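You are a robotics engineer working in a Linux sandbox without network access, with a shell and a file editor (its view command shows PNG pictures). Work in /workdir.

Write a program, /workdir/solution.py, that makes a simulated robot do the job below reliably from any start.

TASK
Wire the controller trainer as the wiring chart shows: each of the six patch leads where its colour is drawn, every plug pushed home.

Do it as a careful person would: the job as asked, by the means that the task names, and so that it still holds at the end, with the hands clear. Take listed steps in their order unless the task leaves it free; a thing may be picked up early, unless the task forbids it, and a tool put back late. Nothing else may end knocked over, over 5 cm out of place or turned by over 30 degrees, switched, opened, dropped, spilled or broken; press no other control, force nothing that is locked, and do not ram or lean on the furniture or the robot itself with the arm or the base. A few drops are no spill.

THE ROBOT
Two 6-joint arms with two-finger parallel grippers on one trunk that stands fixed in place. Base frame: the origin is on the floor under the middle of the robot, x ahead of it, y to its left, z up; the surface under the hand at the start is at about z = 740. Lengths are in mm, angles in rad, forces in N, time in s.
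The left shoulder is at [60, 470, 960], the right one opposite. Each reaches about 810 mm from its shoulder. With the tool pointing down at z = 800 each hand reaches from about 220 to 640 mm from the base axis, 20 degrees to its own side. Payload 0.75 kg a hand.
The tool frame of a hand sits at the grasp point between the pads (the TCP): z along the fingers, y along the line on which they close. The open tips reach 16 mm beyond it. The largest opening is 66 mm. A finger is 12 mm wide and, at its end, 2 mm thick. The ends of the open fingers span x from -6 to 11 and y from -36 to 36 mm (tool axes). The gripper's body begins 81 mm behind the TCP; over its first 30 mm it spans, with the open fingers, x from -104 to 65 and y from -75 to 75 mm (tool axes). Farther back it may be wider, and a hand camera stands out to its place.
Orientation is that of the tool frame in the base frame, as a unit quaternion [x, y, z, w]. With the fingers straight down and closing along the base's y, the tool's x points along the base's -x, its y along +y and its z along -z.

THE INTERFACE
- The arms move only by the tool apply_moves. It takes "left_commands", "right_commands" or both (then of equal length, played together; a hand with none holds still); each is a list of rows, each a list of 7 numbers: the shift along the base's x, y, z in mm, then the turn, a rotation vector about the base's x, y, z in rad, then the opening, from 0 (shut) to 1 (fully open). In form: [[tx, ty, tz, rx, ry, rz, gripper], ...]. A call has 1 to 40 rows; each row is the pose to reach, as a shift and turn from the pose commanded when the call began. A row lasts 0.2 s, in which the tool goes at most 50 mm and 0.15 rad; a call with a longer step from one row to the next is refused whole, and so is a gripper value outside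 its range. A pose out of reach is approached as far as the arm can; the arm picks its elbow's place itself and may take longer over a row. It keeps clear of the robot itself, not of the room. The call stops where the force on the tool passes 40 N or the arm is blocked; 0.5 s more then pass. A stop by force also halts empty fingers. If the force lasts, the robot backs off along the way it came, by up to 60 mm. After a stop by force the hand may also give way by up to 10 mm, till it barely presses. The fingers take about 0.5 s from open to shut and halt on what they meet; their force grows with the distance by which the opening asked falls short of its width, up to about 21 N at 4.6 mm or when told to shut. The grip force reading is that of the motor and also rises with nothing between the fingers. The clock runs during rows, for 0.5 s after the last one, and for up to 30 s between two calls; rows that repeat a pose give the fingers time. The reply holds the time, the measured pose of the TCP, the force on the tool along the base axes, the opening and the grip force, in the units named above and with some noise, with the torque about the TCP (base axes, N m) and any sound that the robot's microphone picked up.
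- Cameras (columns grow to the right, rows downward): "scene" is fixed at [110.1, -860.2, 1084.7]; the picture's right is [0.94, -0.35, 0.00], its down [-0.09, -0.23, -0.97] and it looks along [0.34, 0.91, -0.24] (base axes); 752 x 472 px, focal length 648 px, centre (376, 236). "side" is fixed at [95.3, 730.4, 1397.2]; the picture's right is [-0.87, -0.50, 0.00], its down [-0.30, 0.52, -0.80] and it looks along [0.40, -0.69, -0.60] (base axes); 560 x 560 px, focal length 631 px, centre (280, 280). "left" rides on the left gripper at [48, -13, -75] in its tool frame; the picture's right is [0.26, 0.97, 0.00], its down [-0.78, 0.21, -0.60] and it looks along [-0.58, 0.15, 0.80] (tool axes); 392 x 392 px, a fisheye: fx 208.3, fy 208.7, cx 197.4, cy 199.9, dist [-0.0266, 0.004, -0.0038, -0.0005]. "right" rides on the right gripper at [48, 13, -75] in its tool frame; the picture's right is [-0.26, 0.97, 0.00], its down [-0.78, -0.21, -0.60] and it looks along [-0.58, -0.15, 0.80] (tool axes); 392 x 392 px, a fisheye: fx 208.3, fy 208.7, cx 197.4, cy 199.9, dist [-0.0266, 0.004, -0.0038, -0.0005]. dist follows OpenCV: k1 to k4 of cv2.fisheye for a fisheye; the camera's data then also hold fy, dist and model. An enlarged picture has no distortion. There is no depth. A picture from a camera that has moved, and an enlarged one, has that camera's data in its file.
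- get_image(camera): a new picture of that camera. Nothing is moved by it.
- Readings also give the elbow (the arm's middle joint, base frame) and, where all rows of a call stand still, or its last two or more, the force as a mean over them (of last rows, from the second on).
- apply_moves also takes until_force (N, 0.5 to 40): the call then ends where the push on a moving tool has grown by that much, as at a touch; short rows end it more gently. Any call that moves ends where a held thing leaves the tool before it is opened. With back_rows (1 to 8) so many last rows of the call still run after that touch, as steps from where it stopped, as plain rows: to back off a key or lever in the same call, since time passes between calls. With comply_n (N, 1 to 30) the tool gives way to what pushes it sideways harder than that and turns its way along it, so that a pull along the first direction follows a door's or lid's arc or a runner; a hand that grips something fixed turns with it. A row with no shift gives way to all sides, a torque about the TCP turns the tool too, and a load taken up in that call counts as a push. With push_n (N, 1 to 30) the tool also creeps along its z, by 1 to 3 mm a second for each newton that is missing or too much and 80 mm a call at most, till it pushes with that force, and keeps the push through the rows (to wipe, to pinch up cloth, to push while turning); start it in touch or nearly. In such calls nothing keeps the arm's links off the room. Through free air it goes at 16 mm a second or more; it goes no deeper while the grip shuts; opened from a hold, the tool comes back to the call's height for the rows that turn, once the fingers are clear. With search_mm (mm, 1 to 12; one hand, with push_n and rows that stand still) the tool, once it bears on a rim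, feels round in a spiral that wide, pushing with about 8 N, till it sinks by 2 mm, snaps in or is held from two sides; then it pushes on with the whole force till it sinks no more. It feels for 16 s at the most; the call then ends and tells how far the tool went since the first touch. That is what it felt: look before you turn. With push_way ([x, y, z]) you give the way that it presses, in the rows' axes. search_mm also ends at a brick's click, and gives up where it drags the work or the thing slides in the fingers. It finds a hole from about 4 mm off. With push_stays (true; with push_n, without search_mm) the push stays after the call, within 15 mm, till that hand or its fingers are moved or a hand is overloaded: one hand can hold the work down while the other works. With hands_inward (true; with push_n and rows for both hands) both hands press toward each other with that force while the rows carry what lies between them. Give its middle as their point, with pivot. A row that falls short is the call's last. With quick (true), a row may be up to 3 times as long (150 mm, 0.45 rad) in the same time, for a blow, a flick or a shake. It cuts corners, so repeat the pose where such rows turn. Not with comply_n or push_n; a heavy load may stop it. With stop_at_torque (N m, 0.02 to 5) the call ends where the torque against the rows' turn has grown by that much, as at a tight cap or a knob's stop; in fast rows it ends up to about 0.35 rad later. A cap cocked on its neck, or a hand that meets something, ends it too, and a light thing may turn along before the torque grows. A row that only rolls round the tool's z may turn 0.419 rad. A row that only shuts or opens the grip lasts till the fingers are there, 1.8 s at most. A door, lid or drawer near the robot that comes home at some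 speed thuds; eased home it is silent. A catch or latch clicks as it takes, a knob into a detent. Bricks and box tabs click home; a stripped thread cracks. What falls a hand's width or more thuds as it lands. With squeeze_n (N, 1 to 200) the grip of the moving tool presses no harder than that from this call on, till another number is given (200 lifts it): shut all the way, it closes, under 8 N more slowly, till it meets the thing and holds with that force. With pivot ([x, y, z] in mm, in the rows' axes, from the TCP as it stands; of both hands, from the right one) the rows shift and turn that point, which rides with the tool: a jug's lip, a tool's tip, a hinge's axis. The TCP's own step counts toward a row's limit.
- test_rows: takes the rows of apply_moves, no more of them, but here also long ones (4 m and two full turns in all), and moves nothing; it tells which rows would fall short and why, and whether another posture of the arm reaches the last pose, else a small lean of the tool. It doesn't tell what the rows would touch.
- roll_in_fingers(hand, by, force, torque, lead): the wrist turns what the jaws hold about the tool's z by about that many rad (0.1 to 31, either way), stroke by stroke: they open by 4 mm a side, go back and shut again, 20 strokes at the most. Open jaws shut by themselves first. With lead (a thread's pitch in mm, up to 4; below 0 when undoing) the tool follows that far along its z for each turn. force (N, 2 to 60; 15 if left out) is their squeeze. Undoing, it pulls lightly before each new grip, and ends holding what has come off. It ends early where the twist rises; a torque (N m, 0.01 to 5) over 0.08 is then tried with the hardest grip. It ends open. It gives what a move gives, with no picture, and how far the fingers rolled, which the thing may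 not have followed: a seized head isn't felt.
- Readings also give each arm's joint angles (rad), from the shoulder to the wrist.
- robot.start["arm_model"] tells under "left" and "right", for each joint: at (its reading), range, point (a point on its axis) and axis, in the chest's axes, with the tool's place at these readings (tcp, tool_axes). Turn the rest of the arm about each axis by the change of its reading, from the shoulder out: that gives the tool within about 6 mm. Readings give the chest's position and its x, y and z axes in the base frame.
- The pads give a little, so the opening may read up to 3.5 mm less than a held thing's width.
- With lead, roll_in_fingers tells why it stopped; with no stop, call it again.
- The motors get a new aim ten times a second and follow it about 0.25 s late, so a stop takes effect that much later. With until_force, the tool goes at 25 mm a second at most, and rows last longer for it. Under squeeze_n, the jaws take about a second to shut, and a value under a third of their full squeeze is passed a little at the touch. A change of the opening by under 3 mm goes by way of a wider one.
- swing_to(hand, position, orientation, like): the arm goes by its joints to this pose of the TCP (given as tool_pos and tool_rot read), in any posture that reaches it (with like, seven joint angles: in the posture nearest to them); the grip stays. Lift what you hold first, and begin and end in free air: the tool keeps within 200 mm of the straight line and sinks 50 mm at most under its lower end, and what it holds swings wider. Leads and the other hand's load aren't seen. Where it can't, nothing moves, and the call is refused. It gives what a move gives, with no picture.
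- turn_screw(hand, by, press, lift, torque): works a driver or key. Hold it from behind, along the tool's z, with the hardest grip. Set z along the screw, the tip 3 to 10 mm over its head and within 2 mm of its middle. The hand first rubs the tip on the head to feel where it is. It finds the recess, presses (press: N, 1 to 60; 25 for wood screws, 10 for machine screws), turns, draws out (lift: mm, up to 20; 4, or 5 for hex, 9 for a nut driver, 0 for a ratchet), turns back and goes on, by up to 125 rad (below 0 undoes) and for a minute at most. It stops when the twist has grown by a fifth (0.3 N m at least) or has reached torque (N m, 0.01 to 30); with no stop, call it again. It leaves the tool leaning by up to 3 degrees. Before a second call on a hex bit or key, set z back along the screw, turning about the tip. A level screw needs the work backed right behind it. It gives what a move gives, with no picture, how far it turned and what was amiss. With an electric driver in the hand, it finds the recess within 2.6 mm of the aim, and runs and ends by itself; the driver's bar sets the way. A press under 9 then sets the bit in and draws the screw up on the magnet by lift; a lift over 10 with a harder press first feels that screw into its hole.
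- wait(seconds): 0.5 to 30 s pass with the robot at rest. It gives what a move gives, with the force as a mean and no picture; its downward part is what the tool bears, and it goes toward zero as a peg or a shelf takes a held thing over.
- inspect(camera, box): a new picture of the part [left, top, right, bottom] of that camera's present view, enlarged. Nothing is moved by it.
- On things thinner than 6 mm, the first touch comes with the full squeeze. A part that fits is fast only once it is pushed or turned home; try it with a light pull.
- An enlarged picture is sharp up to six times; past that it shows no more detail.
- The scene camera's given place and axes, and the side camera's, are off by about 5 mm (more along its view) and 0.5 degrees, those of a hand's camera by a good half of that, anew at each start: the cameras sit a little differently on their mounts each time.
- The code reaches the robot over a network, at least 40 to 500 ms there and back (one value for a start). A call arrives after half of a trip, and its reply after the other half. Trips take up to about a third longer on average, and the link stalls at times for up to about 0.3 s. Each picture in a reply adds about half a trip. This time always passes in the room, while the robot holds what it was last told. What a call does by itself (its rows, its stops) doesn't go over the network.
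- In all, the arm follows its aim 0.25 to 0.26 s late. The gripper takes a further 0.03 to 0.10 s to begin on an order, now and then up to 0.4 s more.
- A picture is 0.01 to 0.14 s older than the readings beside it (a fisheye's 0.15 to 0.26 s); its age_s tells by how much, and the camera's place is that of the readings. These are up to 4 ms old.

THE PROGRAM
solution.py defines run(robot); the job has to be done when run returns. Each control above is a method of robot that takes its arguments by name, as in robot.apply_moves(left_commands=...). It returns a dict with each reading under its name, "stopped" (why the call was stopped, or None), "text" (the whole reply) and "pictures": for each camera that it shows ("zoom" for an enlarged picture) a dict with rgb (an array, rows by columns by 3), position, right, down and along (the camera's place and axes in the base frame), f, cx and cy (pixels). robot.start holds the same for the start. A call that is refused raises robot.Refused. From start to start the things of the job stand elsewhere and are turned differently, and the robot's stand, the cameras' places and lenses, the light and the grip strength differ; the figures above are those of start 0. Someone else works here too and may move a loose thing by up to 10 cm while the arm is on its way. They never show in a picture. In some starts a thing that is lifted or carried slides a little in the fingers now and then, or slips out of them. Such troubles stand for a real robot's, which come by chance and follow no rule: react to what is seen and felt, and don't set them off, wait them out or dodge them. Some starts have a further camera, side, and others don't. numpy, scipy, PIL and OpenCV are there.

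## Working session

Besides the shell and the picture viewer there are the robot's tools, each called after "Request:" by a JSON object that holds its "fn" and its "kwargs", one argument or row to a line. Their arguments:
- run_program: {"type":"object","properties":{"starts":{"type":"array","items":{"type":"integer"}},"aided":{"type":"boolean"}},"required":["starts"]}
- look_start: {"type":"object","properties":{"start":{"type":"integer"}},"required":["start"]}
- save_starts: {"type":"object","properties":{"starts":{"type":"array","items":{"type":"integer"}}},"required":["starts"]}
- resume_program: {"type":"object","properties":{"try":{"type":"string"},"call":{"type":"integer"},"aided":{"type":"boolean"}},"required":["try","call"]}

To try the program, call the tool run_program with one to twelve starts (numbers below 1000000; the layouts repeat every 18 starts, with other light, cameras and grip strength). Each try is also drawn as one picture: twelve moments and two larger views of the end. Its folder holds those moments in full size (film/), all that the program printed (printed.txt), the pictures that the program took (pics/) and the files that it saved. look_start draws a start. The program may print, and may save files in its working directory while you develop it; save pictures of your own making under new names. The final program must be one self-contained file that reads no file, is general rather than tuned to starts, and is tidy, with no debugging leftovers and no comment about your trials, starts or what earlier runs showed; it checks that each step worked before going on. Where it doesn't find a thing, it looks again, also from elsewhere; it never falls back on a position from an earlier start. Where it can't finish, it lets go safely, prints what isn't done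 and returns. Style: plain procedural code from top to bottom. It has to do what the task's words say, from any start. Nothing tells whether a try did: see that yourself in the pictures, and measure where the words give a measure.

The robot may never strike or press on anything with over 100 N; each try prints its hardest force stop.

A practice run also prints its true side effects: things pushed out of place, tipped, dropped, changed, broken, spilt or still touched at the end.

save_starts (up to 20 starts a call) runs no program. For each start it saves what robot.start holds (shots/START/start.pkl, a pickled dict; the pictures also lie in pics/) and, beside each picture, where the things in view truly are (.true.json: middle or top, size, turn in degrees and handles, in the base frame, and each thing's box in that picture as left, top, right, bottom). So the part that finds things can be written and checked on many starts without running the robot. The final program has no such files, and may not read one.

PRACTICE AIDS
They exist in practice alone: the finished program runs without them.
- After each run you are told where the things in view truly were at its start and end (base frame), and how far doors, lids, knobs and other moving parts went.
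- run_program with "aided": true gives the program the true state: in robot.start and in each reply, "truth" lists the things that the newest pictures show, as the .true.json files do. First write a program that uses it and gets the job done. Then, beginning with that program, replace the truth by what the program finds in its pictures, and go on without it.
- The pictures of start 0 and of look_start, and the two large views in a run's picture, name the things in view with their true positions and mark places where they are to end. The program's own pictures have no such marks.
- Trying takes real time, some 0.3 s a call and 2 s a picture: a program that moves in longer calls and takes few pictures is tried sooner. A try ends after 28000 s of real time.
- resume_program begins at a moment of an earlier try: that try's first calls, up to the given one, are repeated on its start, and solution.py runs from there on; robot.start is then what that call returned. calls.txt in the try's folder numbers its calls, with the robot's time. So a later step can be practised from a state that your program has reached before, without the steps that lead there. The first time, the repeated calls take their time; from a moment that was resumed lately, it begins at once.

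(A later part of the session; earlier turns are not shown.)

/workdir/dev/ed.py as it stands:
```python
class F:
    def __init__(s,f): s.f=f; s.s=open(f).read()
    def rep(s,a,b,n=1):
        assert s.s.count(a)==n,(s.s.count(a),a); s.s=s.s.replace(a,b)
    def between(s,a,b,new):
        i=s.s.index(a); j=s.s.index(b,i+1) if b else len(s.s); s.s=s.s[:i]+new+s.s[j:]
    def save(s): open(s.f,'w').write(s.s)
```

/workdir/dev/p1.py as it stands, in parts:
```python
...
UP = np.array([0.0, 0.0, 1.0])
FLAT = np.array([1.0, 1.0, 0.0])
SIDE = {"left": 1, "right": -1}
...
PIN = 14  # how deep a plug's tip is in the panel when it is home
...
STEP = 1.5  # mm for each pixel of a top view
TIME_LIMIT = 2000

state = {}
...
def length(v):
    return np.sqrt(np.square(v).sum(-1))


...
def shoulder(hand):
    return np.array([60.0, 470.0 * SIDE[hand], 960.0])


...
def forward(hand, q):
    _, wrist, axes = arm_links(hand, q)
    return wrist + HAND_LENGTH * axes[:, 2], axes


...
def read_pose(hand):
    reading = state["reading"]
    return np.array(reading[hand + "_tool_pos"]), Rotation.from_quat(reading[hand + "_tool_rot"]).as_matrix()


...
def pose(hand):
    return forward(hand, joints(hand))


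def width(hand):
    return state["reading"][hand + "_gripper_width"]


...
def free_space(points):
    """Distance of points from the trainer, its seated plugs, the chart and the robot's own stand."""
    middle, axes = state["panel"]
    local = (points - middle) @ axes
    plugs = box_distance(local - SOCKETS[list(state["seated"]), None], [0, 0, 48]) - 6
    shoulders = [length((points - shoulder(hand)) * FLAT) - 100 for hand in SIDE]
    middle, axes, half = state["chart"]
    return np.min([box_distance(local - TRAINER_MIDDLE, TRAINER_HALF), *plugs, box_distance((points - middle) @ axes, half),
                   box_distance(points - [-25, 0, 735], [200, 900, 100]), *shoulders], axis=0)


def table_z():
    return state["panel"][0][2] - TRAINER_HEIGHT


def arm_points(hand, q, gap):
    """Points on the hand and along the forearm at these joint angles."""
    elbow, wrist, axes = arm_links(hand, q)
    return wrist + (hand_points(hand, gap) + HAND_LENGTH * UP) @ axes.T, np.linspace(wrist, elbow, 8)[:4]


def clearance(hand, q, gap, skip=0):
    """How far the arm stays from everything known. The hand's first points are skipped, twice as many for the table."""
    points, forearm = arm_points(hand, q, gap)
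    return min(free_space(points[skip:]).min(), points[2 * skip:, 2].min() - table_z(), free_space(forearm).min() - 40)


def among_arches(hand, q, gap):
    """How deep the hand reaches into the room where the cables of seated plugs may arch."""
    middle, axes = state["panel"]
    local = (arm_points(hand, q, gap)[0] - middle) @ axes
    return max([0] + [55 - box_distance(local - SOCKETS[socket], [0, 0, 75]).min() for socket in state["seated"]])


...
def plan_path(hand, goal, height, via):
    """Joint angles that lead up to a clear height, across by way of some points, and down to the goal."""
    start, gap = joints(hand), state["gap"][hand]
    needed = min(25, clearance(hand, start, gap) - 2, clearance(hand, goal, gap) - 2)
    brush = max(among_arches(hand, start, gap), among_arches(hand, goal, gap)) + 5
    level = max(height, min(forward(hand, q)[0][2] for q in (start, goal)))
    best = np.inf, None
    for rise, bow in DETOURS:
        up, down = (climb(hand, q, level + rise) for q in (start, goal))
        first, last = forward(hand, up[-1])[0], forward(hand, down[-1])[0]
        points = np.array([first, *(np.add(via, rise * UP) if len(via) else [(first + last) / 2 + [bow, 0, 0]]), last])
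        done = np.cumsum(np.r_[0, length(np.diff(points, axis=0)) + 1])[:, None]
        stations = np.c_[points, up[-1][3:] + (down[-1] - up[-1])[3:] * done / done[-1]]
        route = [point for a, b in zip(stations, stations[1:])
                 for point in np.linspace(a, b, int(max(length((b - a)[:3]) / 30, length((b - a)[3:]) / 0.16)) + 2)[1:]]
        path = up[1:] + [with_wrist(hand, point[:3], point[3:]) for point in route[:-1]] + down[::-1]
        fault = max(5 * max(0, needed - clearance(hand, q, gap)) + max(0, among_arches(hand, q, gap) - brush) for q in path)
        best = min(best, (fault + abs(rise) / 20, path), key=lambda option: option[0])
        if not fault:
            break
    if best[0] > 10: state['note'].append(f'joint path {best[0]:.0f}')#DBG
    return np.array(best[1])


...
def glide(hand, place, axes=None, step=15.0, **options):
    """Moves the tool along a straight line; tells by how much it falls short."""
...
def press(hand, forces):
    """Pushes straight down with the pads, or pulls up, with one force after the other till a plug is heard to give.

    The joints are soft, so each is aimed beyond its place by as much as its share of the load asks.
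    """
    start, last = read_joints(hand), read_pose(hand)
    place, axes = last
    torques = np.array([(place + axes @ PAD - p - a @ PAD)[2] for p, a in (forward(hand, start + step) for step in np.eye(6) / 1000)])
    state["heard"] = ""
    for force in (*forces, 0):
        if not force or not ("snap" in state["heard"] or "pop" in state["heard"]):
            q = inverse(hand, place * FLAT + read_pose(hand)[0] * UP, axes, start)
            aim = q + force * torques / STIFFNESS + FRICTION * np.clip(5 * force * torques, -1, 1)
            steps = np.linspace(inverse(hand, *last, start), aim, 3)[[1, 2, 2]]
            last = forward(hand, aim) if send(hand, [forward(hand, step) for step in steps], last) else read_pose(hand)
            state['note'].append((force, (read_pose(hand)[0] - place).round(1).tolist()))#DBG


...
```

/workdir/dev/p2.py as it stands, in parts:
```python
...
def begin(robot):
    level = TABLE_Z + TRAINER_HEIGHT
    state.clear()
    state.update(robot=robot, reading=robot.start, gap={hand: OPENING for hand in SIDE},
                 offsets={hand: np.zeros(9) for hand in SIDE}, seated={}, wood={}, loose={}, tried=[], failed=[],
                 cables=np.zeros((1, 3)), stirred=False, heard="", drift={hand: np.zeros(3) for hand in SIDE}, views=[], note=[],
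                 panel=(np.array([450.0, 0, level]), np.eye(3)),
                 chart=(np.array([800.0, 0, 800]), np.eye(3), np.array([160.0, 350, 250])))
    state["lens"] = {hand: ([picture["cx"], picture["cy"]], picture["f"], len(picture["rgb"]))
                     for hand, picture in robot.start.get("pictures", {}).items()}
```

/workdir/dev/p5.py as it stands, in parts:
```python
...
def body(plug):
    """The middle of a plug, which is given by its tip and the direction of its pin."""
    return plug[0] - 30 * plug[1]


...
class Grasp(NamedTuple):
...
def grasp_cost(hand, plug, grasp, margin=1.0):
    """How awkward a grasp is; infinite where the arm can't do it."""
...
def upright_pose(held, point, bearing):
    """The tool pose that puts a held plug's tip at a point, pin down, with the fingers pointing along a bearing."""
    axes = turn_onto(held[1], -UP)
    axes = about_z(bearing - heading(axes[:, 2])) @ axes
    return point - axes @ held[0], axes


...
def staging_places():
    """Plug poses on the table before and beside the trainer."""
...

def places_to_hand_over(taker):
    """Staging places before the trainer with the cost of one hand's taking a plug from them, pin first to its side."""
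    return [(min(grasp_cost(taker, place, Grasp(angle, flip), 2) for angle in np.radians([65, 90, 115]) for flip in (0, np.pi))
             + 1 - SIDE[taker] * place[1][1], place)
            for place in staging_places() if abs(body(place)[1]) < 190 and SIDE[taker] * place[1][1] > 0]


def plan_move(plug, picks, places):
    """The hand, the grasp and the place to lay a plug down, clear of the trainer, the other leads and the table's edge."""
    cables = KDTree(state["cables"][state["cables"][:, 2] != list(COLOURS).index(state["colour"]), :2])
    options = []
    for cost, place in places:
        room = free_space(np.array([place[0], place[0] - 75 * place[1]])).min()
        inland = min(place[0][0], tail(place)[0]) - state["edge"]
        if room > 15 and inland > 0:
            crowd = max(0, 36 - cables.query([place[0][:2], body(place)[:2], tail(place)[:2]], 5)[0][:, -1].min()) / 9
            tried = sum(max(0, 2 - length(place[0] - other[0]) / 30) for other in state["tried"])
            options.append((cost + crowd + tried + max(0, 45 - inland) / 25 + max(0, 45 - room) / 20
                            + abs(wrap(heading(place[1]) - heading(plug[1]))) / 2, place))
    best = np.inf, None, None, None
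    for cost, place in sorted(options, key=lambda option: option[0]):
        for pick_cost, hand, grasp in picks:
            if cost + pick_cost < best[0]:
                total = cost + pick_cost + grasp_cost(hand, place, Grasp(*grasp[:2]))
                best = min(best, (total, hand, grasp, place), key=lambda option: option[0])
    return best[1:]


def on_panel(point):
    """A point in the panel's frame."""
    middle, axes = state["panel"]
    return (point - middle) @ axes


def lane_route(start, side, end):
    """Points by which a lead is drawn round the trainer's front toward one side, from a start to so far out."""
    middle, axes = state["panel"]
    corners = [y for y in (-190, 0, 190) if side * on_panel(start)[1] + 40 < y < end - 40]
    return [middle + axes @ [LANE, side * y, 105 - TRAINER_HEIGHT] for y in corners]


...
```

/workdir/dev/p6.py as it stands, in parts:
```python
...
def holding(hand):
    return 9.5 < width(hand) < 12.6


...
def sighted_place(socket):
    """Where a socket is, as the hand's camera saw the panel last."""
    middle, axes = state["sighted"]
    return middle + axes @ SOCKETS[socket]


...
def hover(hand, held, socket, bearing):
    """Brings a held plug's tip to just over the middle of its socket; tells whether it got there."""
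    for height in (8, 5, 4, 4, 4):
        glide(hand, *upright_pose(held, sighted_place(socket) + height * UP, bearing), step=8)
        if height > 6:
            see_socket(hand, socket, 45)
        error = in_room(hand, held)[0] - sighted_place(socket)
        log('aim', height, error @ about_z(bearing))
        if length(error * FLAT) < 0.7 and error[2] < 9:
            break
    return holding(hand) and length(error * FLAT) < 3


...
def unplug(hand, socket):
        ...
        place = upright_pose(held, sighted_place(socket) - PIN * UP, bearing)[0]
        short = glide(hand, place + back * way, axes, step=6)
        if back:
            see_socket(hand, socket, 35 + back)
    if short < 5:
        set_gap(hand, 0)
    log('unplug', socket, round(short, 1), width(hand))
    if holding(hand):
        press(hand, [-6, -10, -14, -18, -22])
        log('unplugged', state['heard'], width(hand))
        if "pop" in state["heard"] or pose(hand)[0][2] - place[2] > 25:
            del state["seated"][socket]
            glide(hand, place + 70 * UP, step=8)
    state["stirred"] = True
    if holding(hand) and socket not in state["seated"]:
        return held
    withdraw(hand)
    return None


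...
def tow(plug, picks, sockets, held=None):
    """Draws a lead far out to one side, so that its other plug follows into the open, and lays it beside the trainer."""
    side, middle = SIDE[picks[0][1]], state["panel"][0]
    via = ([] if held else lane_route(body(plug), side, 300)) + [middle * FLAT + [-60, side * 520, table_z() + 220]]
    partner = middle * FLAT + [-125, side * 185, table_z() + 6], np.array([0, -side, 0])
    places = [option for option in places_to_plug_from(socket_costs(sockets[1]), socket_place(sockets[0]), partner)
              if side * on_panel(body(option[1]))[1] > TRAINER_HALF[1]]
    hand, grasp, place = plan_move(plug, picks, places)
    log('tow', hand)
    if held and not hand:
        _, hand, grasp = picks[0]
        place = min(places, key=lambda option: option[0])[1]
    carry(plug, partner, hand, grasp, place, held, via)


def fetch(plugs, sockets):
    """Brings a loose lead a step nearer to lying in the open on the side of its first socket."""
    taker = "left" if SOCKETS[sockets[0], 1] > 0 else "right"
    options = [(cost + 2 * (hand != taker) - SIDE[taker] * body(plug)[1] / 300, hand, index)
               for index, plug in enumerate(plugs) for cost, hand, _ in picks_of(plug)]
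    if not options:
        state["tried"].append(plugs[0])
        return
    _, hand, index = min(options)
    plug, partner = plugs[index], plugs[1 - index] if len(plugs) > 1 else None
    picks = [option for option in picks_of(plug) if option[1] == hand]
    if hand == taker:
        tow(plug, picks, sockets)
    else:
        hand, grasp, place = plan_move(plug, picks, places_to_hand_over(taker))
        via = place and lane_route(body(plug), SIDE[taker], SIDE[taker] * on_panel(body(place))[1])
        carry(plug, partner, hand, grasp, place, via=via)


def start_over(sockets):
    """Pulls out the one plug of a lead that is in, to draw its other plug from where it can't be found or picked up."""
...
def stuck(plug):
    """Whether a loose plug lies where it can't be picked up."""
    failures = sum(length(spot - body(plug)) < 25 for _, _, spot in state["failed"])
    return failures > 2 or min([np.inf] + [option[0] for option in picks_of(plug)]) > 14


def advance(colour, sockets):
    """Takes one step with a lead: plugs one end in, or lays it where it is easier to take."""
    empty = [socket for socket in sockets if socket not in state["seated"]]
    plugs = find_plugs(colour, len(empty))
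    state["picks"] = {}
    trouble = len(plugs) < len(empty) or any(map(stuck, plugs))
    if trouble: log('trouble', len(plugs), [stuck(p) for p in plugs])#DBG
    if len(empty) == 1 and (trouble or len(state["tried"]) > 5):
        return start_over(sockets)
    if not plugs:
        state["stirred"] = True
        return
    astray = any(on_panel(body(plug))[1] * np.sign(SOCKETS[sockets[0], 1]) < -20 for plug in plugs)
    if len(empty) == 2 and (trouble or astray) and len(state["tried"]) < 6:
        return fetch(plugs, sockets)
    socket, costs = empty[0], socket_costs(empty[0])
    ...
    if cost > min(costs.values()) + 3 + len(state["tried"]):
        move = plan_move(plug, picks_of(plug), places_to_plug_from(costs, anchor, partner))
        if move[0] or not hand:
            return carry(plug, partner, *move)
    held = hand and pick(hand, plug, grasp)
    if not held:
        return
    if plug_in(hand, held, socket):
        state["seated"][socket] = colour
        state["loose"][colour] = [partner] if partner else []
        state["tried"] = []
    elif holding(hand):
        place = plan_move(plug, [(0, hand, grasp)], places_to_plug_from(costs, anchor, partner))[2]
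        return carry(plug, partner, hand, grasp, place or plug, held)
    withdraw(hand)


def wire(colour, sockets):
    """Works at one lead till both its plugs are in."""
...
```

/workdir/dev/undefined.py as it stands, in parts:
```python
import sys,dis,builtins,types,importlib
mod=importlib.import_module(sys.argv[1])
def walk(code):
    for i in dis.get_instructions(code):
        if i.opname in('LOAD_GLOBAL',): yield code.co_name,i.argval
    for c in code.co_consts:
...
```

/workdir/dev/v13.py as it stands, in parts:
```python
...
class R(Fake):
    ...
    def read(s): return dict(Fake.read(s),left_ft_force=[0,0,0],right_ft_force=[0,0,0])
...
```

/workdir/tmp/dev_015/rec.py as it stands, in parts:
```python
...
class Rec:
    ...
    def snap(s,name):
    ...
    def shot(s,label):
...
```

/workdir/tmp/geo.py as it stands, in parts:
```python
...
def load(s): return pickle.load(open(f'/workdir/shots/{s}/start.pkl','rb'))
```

```bash
cd /workdir/dev; python - <<'E'
from ed import F
f=F('p5.py')
f.between('def places_to_hand_over','def plan_move','''def places_to_hand_over(taker):
    """Staging places that both hands may reach, with the cost of one hand's taking a plug from them to its own side."""
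    grasps = [Grasp(angle, flip) for angle in np.radians([50, 70, 90, 115]) for flip in (0, np.pi)]
    return [(min([20] + [grasp_cost(taker, place, grasp) for grasp in grasps]) + 1 - SIDE[taker] * place[1][1], place)
            for place in staging_places() if abs(body(place)[1]) < 230 and SIDE[taker] * place[1][1] > -0.1]


''')
f.save()
f=F('p6.py')
f.rep('''        via = place and lane_route(body(plug), SIDE[taker], SIDE[taker] * on_panel(body(place))[1])
''','''        via = lane_route(body(plug), SIDE[taker], SIDE[taker] * on_panel(body(place))[1]) if place else ()
''')
f.rep('''[middle * FLAT + [-60, side * 520, table_z() + 220]]''','''[[max(middle[0] - 60, 400), middle[1] + side * 520, table_z() + 220]]''')
f.save()
f=F('p1.py')
f.rep('''state['note'].append(f'joint path {best[0]:.0f}')#DBG''','''state['note'].append(f'joint path {best[0]:.0f}' + str([(forward(hand, q)[0].round().astype(int).tolist(), round(clearance(hand, q, gap)), round(clearance(hand, q, gap, 0) - free_space(arm_points(hand, q, gap)[1]).min() + 40), round(among_arches(hand, q, gap))) for q in [max(best[1], key=lambda q: 5 * max(0, needed - clearance(hand, q, gap)) + max(0, among_arches(hand, q, gap) - brush))]]).replace(' ', ''))#DBG''')
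f.save()
E
export OMP_NUM_THREADS=1; (python v13.py 1 4 9 > /tmp/a.txt 2>&1 &  python v13.py 11 12 14 15 > /tmp/b.txt 2>&1; wait); cat /tmp/a.txt /tmp/b.txt | cut -c1-250
```

```text
start 1 [413.  18. 787.] 1 8314
   yellow =2l(0.2@-96) =8l(0.2@14) 
   black =3r(0.3@83) =7r(1.7@-5) 
   blue Ml90>[-10,210]@-20v0 =1l(0.2@-105) =9l(0.4@5) 
   white Mr90>[70,-235]@20v0 =4r(0.2@96) =11r(0.2@133) 
   red Mr90>[-150,0]@40v1 tow Ml90>[-10,210]@-60v2 =0l(0.2@-110) =6l(0.3@-105) 
   green Ml90>[-150,-80]@-60v2 tow Mr90>[-50,-260]@-20v2 =5r(0.2@105) =10r(0.8@0) 
   undo unplug tow Mr51>[30,-260]@0v1
   19 s cpu 655 s rows
start 4 [392.  76. 791.] 4 8478
   yellow =2l(0.2@28) =8l(0.2@37) 
   black =3r(0.4@83) Mr115>[-10,-210]@0v0 =7r(2.4@14) 
   blue =1l(0.2@-124) =9l(0.2@23) 
   white Mr90>[30,-260]@0v0 =4r(0.2@92) =11r(0.2@128) 
   red Mr90>[-130,-200]@100v0 Mr90>[-150,-80]@20v0 tow Ml90>[70,210]@-60v3 =0l(0.2@-128) =6l(0.3@-105) 
   green Ml50>[-130,-240]@-80v3 JP99[([292,291,808],-5,-18,0)] tow Mr90>[30,-260]@0v1 =5r(0.2@101) =10r(0.9@5) 
   undo unplug tow Mr51>[30,-260]@0v1
   20 s cpu 723 s rows
start 9 [372.  -5. 788.] -6 6636
   yellow =2l(0.3@-101) =8l(0.2@14) 
   black =3r(0.3@105) Mr50>[30,-210]@20v0 =7r(1.6@-9) 
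   blue Ml90>[70,210]@-80v0 =1l(0.2@-110) =9l(0.3@0) 
   white Mr90>[70,-235]@20v0 =4r(0.3@115) =11r(0.2@119) 
   red Mr90>[-130,40]@20v1 tow Ml90>[70,210]@-80v2 =0l(0.2@-115) =6l(0.2@-115) 
   green Ml115>[-150,40]@-40v1 tow Mr90>[70,-260]@-20v2 =5r(0.2@115) =10r(1.5@-5) 
   undo unplug tow Mr51>[70,-260]@0v1
   21 s cpu 693 s rows
start 11 [502. -94. 790.] -1 9492
   yellow =2l(1.0@-41) =8l(0.6@-28) 
   black =3r(0.2@78) =7r(0.4@-5) 
   blue Ml90>[-90,185]@20v0 =1l(1.2@-64) =9r(0.2@105) 
   white Mr65>[70,-210]@60v0 =4r(0.2@87) =11r(0.2@119) 
   red Mr65>[-130,160]@40v2 tow Ml115>[-50,260]@40v1 =0l(0.5@-69) =6l(0.2@-92) 
   green Ml65>[-170,0]@-80v1 tow Mr65>[30,-260]@-20v2 =5r(0.2@92) =10r(1.0@0) 
   undo unplug tow Mr51>[30,-260]@-20v1
   17 s cpu 713 s rows
start 12 [ 487. -138.  791.] -3 8490
   yellow =2r(0.2@87) Ml115>[-150,80]@80v0 =8r(0.2@-28) 
   black =3r(0.2@92) =7r(0.2@-18) 
   blue Ml65>[-90,235]@20v0 =1l(1.5@-60) =9r(0.2@101) 
   white Mr90>[-50,-210]@0v0 =4r(0.2@96) =11r(0.1@133) 
   red Mr90>[-170,120]@80v2 tow Ml90>[-50,260]@20v2 =0l(0.8@-69) =6l(0.3@-83) 
   green Ml90>[-170,200]@-80v0 tow Mr115>[30,-260]@-20v3 =5r(0.2@101) =10r(1.1@-5) 
   undo unplug tow Mr51>[30,-260]@-20v1
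   17 s cpu 703 s rows
start 14 [437. -91. 790.] 1 9261
   yellow =2l(0.7@-73) =8l(0.3@-28) 
   black =3r(0.2@101) =7r(0.3@-9) 
   blue Ml90>[-90,235]@60v0 =1l(0.5@-78) =9r(0.2@105) 
   white Mr90>[-10,-210]@60v0 =4r(0.2@105) =11r(0.2@133) 
   red Mr90>[-150,160]@80v1 tow Ml90>[30,260]@20v1 =0l(0.3@-83) =6l(0.2@-105) 
   green Ml65>[-150,240]@-100v0 tow Mr115>[-50,-260]@-20v4 =5r(0.2@110) =10r(1.0@0) 
   undo unplug tow Mr51>[-50,-260]@-20v1
   19 s cpu 679 s rows
start 15 [410.  19. 791.] -8 8750
   yellow Ml65>[70,235]@0v0 =2l(0.2@-96) Ml90>[70,235]@0v0 =8l(0.2@18) 
   black =3r(0.2@92) Mr115>[30,-210]@20v0 =7r(2.3@0) 
   blue Ml90>[70,260]@0v0 =1l(0.2@-101) =9l(0.2@5) 
   white Mr90>[30,-210]@20v0 =4r(0.2@101) =11r(0.2@128) 
   red Mr90>[-150,0]@20v1 tow Ml90>[70,260]@0v2 =0l(0.2@-105) =6l(0.2@-119) 
   green Ml90>[-150,0]@-40v1 tow Mr90>[70,-260]@-20v2 =5r(0.2@110) =10r(1.0@-9) 
   undo unplug tow Mr51>[70,-260]@0v1
   20 s cpu 744 s rows
```

```bash
cd /workdir/dev; python - <<'E'
from ed import F
f=F('p1.py')
f.rep('''length((points - shoulder(hand)) * FLAT) - 100 for hand in SIDE]''','''length((points - shoulder(hand)) * FLAT) - 100 + np.clip(points[:, 2] - 1000, 0, 50) for hand in SIDE]''')
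f.rep('''np.add(via, rise * UP) if len(via) else [(first + last) / 2 + [bow, 0, 0]]''','''np.add(via, [bow / 3, 0, rise]) if len(via) else [(first + last) / 2 + [bow, 0, 0]]''')
f.save()
f=F('p6.py')
f.rep('2 * (hand != taker)','5 * (hand != taker)')
f.save()
E
python v13.py 4 | cut -c1-200; grep -n "=====" /workdir/runs/016_start2/log.txt | head -3
cat > /workdir/solution.py <<'E'
import sys, pickle, os, glob, time, traceback; sys.path.insert(0,'/workdir/dev')
from p6 import *
from rec import Rec
def run(robot):
    st=os.getcwd().split('_start')[1]; robot=Rec(robot)
    f=sorted(glob.glob(f'/workdir/runs/016_start{st}/state_*.pkl'),key=lambda f:int(f.split('state_')[1][:-4]))[0]
    state.update(pickle.load(open(f,'rb'))); robot.cams=state['cams']; state.update(robot=robot,logger=robot.logger,heard='',drift={h:np.zeros(3) for h in SIDE},edge=max(state['panel'][0][0]-200,185),reading=robot.wait(seconds=.5))
    try:
        state.update(colour='yellow',tried=[],failed=[])
        for k in range(3):
            if not state['seated']: advance('yellow',[2,8]); robot.shot('a'); robot.snap(f'yellow {k}')
        start_over([2,8]); robot.shot('b'); robot.snap('undone')
        wire('yellow',[2,8])
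    except Exception: print(traceback.format_exc()[-600:])
    robot.save()
E
```

```text
start 4 [392.  76. 791.] 4 8478
   yellow =2l(0.2@28) =8l(0.2@37) 
   black =3r(0.4@83) Mr115>[-10,-210]@0v0 =7r(2.4@14) 
   blue =1l(0.2@-124) =9l(0.2@23) 
   white Mr90>[30,-260]@0v0 =4r(0.2@92) =11r(0.2@128) 
   red Mr90>[-130,-200]@100v0 tow Ml115>[70,210]@0v3 =0l(0.2@-128) =6l(0.3@-105) 
   green Ml50>[-130,-240]@-80v3 tow Mr90>[30,-260]@0v1 =5r(0.2@101) =10r(0.9@5) 
   undo unplug tow Mr51>[30,-260]@0v1
   17 s cpu 669 s rows
2:[60 206s] ===== surveyed
26:[100 285s] ===== yellow 0 1
36:[122 333s] ===== yellow 1 1
```

Request:
{"fn": "resume_program", "kwargs": {
  "try": "016_start2",
  "call": 60,
  "aided": true
}}

```text
start 2: the program ran to its end; ended at 422 s after 118 calls; force stops 0; side effects: none; picture: runs/018_start2/film.png
truly, at the start (base frame, mm): red patch lead middle [294.0, -388.0, 742.0]; red plug middle [363.0, -311.0, 746.0], turned -54.0 degrees; red plug middle [407.0, -332.0, 746.0], turned -54.0 degrees; blue patch lead middle [490.0, 286.0, 742.0]; blue plug middle [566.0, 285.0, 746.0], turned -58.0 degrees; blue plug middle [609.0, 261.0, 746.0], turned -58.0 degrees; black patch lead middle [415.0, -220.0, 742.0]; black plug middle [518.0, -214.0, 746.0], turned -99.0 degrees; black plug middle [535.0, -260.0, 746.0], turned -99.0 degrees; yellow patch lead middle [296.0, 166.0, 742.0]; yellow plug middle [392.0, 204.0, 746.0], turned -81.0 degrees; yellow plug middle [423.0, 165.0, 746.0], turned -81.0 degrees; green patch lead middle [389.0, 233.0, 742.0]; green plug middle [485.0, 267.0, 746.0], turned -80.0 degrees; green plug middle [517.0, 229.0, 746.0], turned -80.0 degrees; white patch lead middle [386.0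, -370.0, 747.0]
truly, at the end (base frame, mm): red patch lead middle [294.0, -388.0, 742.0]; red plug middle [363.0, -311.0, 746.0], turned -54.0 degrees; red plug middle [407.0, -332.0, 746.0], turned -54.0 degrees; blue patch lead middle [490.0, 286.0, 742.0]; blue plug middle [566.0, 285.0, 746.0], turned -58.0 degrees; blue plug middle [609.0, 261.0, 746.0], turned -58.0 degrees; black patch lead middle [415.0, -220.0, 742.0]; black plug middle [518.0, -214.0, 746.0], turned -99.0 degrees; black plug middle [535.0, -260.0, 746.0], turned -99.0 degrees; yellow patch lead middle [491.0, -50.0, 831.0]; yellow plug middle [520.0, 2.0, 810.0], turned 24.0 degrees; yellow plug middle [428.0, -1.0, 805.0], turned 52.0 degrees; green patch lead middle [389.0, 233.0, 742.0]; green plug middle [485.0, 267.0, 746.0], turned -80.0 degrees; green plug middle [517.0, 229.0, 746.0], turned -80.0 degrees; white patch lead middle [386.0, -370.0, 747.0]
```

```bash
cd /workdir; cut -c1-260 runs/018_start2/log.txt
```

```text
[4 211s #1] confirm yellow 0.97 [422.3 164.1 745.9] 9.0 pitch -0.0 slid 0.4
[5 211s #2] confirm yellow 0.9 [391.8 203.3 746.6] 9.0 pitch 3.0 slid 0.4
[5 211s] plan yellow 2 {'left': 0.4, 'right': 0.4} 2.4 -32 left [ 51. 180.  17.   0.]
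[10 228s #3] confirm yellow 0.91 [392.  203.6 746.1] 9.0 pitch 1.0 slid -0.7
[12 231s #4] confirm yellow 0.92 [392.1 203.7 746.2] 9.0 pitch 1.0 slid -1.2
[14 236s] down [0.1 0.4 0.1] [-0.1  0.2 -0.1] [-2.8, 3.5, 5.1] grasp [ 51. 180.  17.   0.] 0 pinch 0 NOTE 1.4 NOTE 2.1
[15 237s] grip 11.4 [25.6  0.  35.4] 51.0
[17 240s #5] held 0.89 0.89 [26.1 -0.2 35.6] 50.9 0.4 24
[17 240s] bearing left 2 0.4 -73.0
[21 253s #6] socket 1.0 3.8 [ 0.  -0.6 -0.8] [-0.3  0.1  0.1]
[22 253s #7] held 0.79 0.93 [26.   0.1 35.5] 50.9 0.2 24
[24 256s #8] socket 1.0 4.3 [ 0.1  0.1 -0.3] [-0.1 -0.   0.1]
[25 256s #9] held 0.9 0.95 [26.   0.  35.5] 51.0 0.3 24
[27 259s #10] socket 1.0 4.7 [ 0.  -0.4 -0.1] [-0.3 -0.3  0.2]
[27 259s] aim 8 [ 1.  -0.1  8.7]
[28 261s] aim 5 [-1.3 -0.4  5.1]
[29 263s] aim 4 [ 0.7 -0.4  5.1]
[30 264s] aim 4 [-1.5  0.2  1.9]
[31 266s] aim 4 [1.1 0.7 4.9]
[36 274s] peck SNAP [ -1.   -0.1 -14.3] 10.9 drift [0. 0. 0.] NOTE [0.6, 0.1, -2.9] NOTE (7, [-0.6, 1.2, -5.2]) NOTE (0, [-0.5, 1.1, -5.3]) NOTE (13, [-0.5, 0.5, -6.0]) NOTE (0, [-0.3, 0.3, -6.0])
[40 278s] ===== yellow 0
[44 289s #11] socket 0.72 4.2 [ 0.1 -0.1 -0.3] [0.  0.6 0.1]
[46 292s #12] socket 0.75 3.1 [-0.  -0.  -0.4] [0.1 0.5 0.3]
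[49 298s] unplug 2 0.8 11.2
[55 306s] unplugged  10.9 NOTE (-6, [0.2, 0.0, 0.2]) NOTE (-10, [0.6, -0.4, 0.5]) NOTE (-14, [1.0, -0.7, 2.2]) NOTE (-18, [1.6, -0.9, 3.1]) NOTE (-22, [2.3, -1.4, 4.7]) NOTE (0, [2.5, -1.3, 5.2])
[59 311s] ===== undone
[61 319s #13] tracked [-0.1 -0.3  0.1] [ 0.1  0.3 -0. ] 8.0 0.97
[64 324s #14] confirm yellow 0.95 [414.6 160.4 746.1] 53.0 pitch 1.0 slid 0.4
[64 324s] plan yellow 8 {'left': 0.2, 'right': 0.2} 5.0 0 left [ 56. 180. -17. -19.]
[64 324s] move left [115.   0.   0.   0.] [324.   54.6 745.9] 80.0 []
[68 334s #15] confirm yellow 1.0 [414.1 160.5 746.2] 53.0 pitch 1.0 slid 0.7
[70 336s #16] confirm yellow 1.0 [414.2 160.2 745.9] 53.0 pitch 0.0 slid 0.4
[73 343s] down [ 0.4 -0.2  0.3] [0.  0.2 0.1] [-3.2, 2.3, 2.7] grasp [115.   0.   0.   0.] 0 pinch 0 NOTE 2.2 NOTE 0.9 NOTE 2.3
[74 344s] grip 10.9 [-30.8   0.   -3.7] -115.0
[77 353s] laid 10.9 [321.8  54.6 749.3]
[82 359s] ===== yellow 0 1
[85 362s #17] confirm yellow 0.9 [319.2  55.1 746.1] 114.0 pitch 1.0 slid 0.4
[85 362s] plan yellow 8 {'left': 0.2, 'right': 0.2} 1.9 0 right [ 56. 180.   0. -19.]
[90 378s #18] confirm yellow 0.93 [319.7  57.  746.1] 114.0 pitch -1.0 slid 0.8
[92 380s #19] confirm yellow 0.94 [319.8  57.2 746.2] 114.0 pitch -1.0 slid 0.7
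[94 385s] down [ 1.5 -0.3  1. ] [ 0.1  0.3 -0.3] [0.7, 0.8, 0.4] grasp [ 56. 180.   0. -19.] 0 pinch 0 NOTE 1.2 NOTE 3.4
[95 386s] grip 10.9 [27.8 -0.  29.7] 56.0
[97 389s #20] held 1.0 0.98 [28.   0.6 29.9] 55.3 1.9 24
[97 389s] bearing right 8 0.6 96.0
[100 399s #21] socket 1.0 5.1 [ 0.2  0.9 -0.4] [0.5 0.2 0.1]
[101 399s #22] held 0.98 0.83 [28.2  0.7 30. ] 55.2 2.1 24
[103 402s #23] socket 1.0 4.2 [ 0.3  0.2 -0.4] [0.3 0.1 0.1]
[104 402s #24] held 0.91 0.95 [28.2  0.5 29.9] 55.3 1.7 24
[106 405s #25] socket 1.0 4.2 [ 0.2  0.6 -0.3] [0.5 0.1 0.1]
[106 405s] aim 8 [ 1.3 -0.4 10.5]
[107 407s] aim 5 [0.1 0.5 4. ]
[113 416s] peck SNAP [ -1.3   0.5 -13.9] 10.9 drift [0. 0. 0.] NOTE [0.3, -0.2, -1.3] NOTE (7, [-0.7, -1.3, -5.8]) NOTE (0, [-0.6, -1.1, -5.9]) NOTE (13, [0.1, -0.5, -4.6]) NOTE (17, [0.6, -0.7, -6.8]) NOTE (0, [0.6, -0.6, -6.7])
[118 421s] ===== yellow 1 2
```

```bash
cd /workdir/dev; python - <<'E'
import pickle,numpy as np
np.set_printoptions(precision=2,suppress=True,linewidth=220)
start,log=pickle.load(open('/workdir/runs/018_start2/calls.pkl','rb'))
for i in [*range(30,38),*range(47,58)]:
    n,k,r=log[i]
    if 'left_tool_pos' in r: print(i+1,np.round(list(k.values())[0][-1],2)[:3] if n=='apply_moves' else '',r['left_tool_pos'],r['left_ft_force'],r['left_wrist_torque'],r['left_gripper_width'],r.get('heard',''),[(t['centre'],t.get('tilt')) for t in r.get('truth',[]) if t['name']=='yellow plug' and t['centre'][2]>780])
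E
```

```text
31 [ 0.13 -1.1   1.96] [517.3, 11.1, 836.8] [-0.1, 0.7, 0.7] [0.02, 0.08, -0.07] 11.2  [([521.0, 1.0, 823.0], 1)]
32 [-0.01 -0.02 -8.88] [516.8, 11.3, 829.0] [-1.0, 0.4, 1.0] [0.06, 0.09, -0.11] 10.9  [([521.0, 1.0, 816.0], 2)]
33 [ -6.94   5.71 -27.74] [516.2, 12.5, 823.8] [3.6, -4.1, 5.5] [-0.17, -0.04, -0.04] 10.9  [([520.0, 2.0, 811.0], 1)]
34 [ 6.94 -5.71 22.54] [516.3, 12.4, 823.7] [-1.3, 1.2, -0.5] [0.14, 0.17, -0.13] 10.9  [([520.0, 2.0, 811.0], 1)]
35 [-10.89   9.07 -41.22] [515.8, 12.9, 817.7] [4.1, -3.4, 13.5] [-0.2, -0.05, -0.09] 10.9 snap [([520.0, 2.0, 805.0], 1)]
36 [10.89 -9.07 35.22] [516.0, 12.7, 817.7] [-6.0, 5.8, 1.6] [0.15, 0.02, 0.02] 10.9  [([520.0, 2.0, 805.0], 0)]
37 [0. 0. 0.] [516.9, 11.7, 819.2] [-4.2, 2.6, 1.3] [0.01, -0.01, 0.02] 22.9  [([520.0, 2.0, 805.0], 0)]
38 [-9.22 29.96 36.87] [507.5, 41.1, 846.2] [-1.0, 0.3, -0.3] [-0.04, -0.01, 0.05] 22.9  [([520.0, 2.0, 805.0], 0)]
48 [ 0.59 -1.15 -0.2 ] [512.1, 4.6, 818.4] [-1.5, 4.7, 0.4] [-0.02, -0.02, -0.15] 26.0  [([520.0, 2.0, 805.0], 0)]
49 [0. 0. 0.] [512.0, 4.1, 818.9] [-1.9, 3.3, 1.0] [-0.03, 0.05, -0.05] 11.2  [([520.0, 2.0, 805.0], 1)]
50 [ 4.68 -5.82 25.9 ] [512.2, 4.1, 819.1] [-2.0, 4.1, -8.1] [0.18, 0.25, -0.01] 11.2  [([520.0, 2.0, 805.0], 0)]
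51 [ 1.57 -1.83  9.72] [512.6, 3.7, 819.4] [-3.6, 4.5, -8.9] [0.07, 0.25, -0.06] 11.2  [([520.0, 2.0, 805.0], 1)]
52 [ 1.48 -1.71  9.86] [513.0, 3.4, 821.1] [-5.4, 6.1, -9.4] [0.17, 0.25, -0.01] 11.2  [([521.0, 2.0, 807.0], 2)]
53 [ 1.33 -1.49 11.31] [513.6, 3.2, 822.0] [-5.8, 6.6, -11.8] [0.21, 0.21, -0.01] 11.2  [([521.0, 1.0, 808.0], 3)]
54 [ 1.26 -1.4  10.55] [514.3, 2.7, 823.6] [-5.6, 5.5, -12.2] [0.13, 0.3, -0.03] 10.9  [([522.0, 1.0, 809.0], 4)]
55 [-10.33  12.25 -62.64] [514.5, 2.8, 824.1] [-1.8, 0.6, 5.6] [0.22, 0.05, 0.07] 10.9  [([522.0, 1.0, 810.0], 4)]
56 [0. 0. 0.] [514.9, 2.8, 824.5] [-0.2, -0.6, 0.6] [-0.04, 0.01, -0.02] 22.9  [([520.0, 1.0, 810.0], 2)]
57 [-29.98   9.92  36.57] [483.0, 13.8, 852.1] [2.0, -2.3, -2.3] [-0.02, -0.02, 0.05] 22.9  [([520.0, 1.0, 810.0], 2)]
```

```bash
cd /workdir/dev; python - <<'E'
from ed import F
f=F('p1.py')
f.rep('''or pulls up, with one force after the other till a plug is heard to give.''','''or pulls up, with one force after the other till a plug snaps in or comes out.''')
f.rep('''        if not force or not ("snap" in state["heard"] or "pop" in state["heard"]):''','''        if not force or "snap" not in state["heard"] and read_pose(hand)[0][2] < place[2] + PIN:''')
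f.save()
f=F('p6.py')
f.rep('''        press(hand, [-6, -10, -14, -18, -22])
        log('unplugged', state['heard'], width(hand))
        if "pop" in state["heard"] or pose(hand)[0][2] - place[2] > 25:
            del state["seated"][socket]
''','''        state["loosened"].add(socket)
        press(hand, np.linspace(-12, -26, 10))
        log('unplugged', state['heard'], width(hand))
        if holding(hand) and pose(hand)[0][2] - place[2] > PIN:
            del state["seated"][socket]
''')
f.rep('''        state["seated"][socket] = colour
''','''        state["seated"][socket] = colour
        state["loosened"].discard(socket)
''')
f.rep('''    if len(empty) == 1 and (trouble or len(state["tried"]) > 5):''','''    if len(empty) == 1 and (trouble or len(state["tried"]) > 5 or state["loosened"] & set(sockets) - set(empty)):''')
f.rep('''    for height in (8, 5, 4, 4, 4):
        glide(hand, *upright_pose(held, sighted_place(socket) + height * UP, bearing), step=8)
''','''    error = np.zeros(3)
    for height, damping in ((8, 0), (5, 0.2), (4, 0.5), (4, 0.6), (4, 0.6)):
        glide(hand, *upright_pose(held, sighted_place(socket) + height * UP + damping * error * FLAT, bearing), step=8)
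''')
f.rep('''        if length(error * FLAT) < 0.7 and error[2] < 9:''','''        if length(error * FLAT) < 0.8 and error[2] < 9:''')
f.save()
f=F('p2.py')
f.rep('heard="", ','heard="", loosened=set(), ')
f.save()
E
sed -i "s/heard='',/heard='',loosened=set(),/" /workdir/solution.py; sed -i "s/        wire('yellow',\[2,8\])/        find_plugs('yellow',2)/" /workdir/solution.py; python - <<'E'
s=open('/workdir/solution.py').read()
s=s.replace("glob.glob(f'/workdir/runs/016_start{st}/state_*.pkl')","glob.glob(f'/workdir/runs/018_start{st}/state_*.pkl')")
open('/workdir/solution.py','w').write(s)
E
grep -n "^ *10[0-2]\b\|^ *9[89]\b" /workdir/runs/018_start2/calls.txt | cut -c1-150; tail -2 /workdir/runs/018_start2/calls.txt | cut -c1-150
```

```text
98:98 277.6 s apply_moves
99:99 277.8 s inspect
100:100 278.1 s inspect
101:101 279.4 s apply_moves
102:102 286.7 s apply_moves
177 420.1 s inspect
178 421.4 s wait
```

```bash
cd /workdir/dev; sed -i 's/^TIME_LIMIT = 2000/TIME_LIMIT = 2300/' p1.py; cat > /workdir/solution.py <<'E'
import sys, pickle, os, time, glob, traceback; sys.path.insert(0,'/workdir/dev')
import p6
from rec import Rec, restore
def run(robot):
    robot=Rec(robot)
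    todo={24:['black'],31:['green'],35:['blue'],28:['red']}.get(int(os.getcwd().split('_start')[1]),[]); stuck=p6.stuck
    def forced(plug):
        c=p6.state['colour']
        if c in todo and c in p6.state['seated'].values(): todo.remove(c); return True
        return stuck(plug)
    p6.stuck=forced
    try: p6.run(robot); robot.shot('end')
    except Exception: p6.log(traceback.format_exc()); print(traceback.format_exc()[-300:])
    finally: print(len(p6.state['seated']),round(robot.t),round(time.process_time())); robot.save()
E
python undefined.py p6; python v13.py 2 | cut -c1-200; rm -rf /workdir/runs/00[3-9]_start*/pics /workdir/runs/01[0-5]_start*/pics
```

```text
unused: ['functools', 'NamedTuple', 'run']
start 2 [475. -21. 791.] 1 9846
   yellow =2l(0.4@-18) =8l(0.2@-5) 
   black =3r(0.3@73) =7r(1.0@0) 
   blue =1l(0.4@-78) =9l(1.1@5) 
   white Mr90>[30,-260]@0v0 =4r(0.2@83) =11r(0.2@119) 
   red Mr115>[-170,-80]@100v1 tow Ml115>[-50,260]@-20v3 =0l(0.2@-87) =6l(0.2@-105) 
   green Ml65>[-170,-80]@-80v2 tow Mr65>[-50,-260]@-20v2 =5r(0.2@92) =10r(1.0@0) 
   undo unplug
   13 s cpu 623 s rows
```

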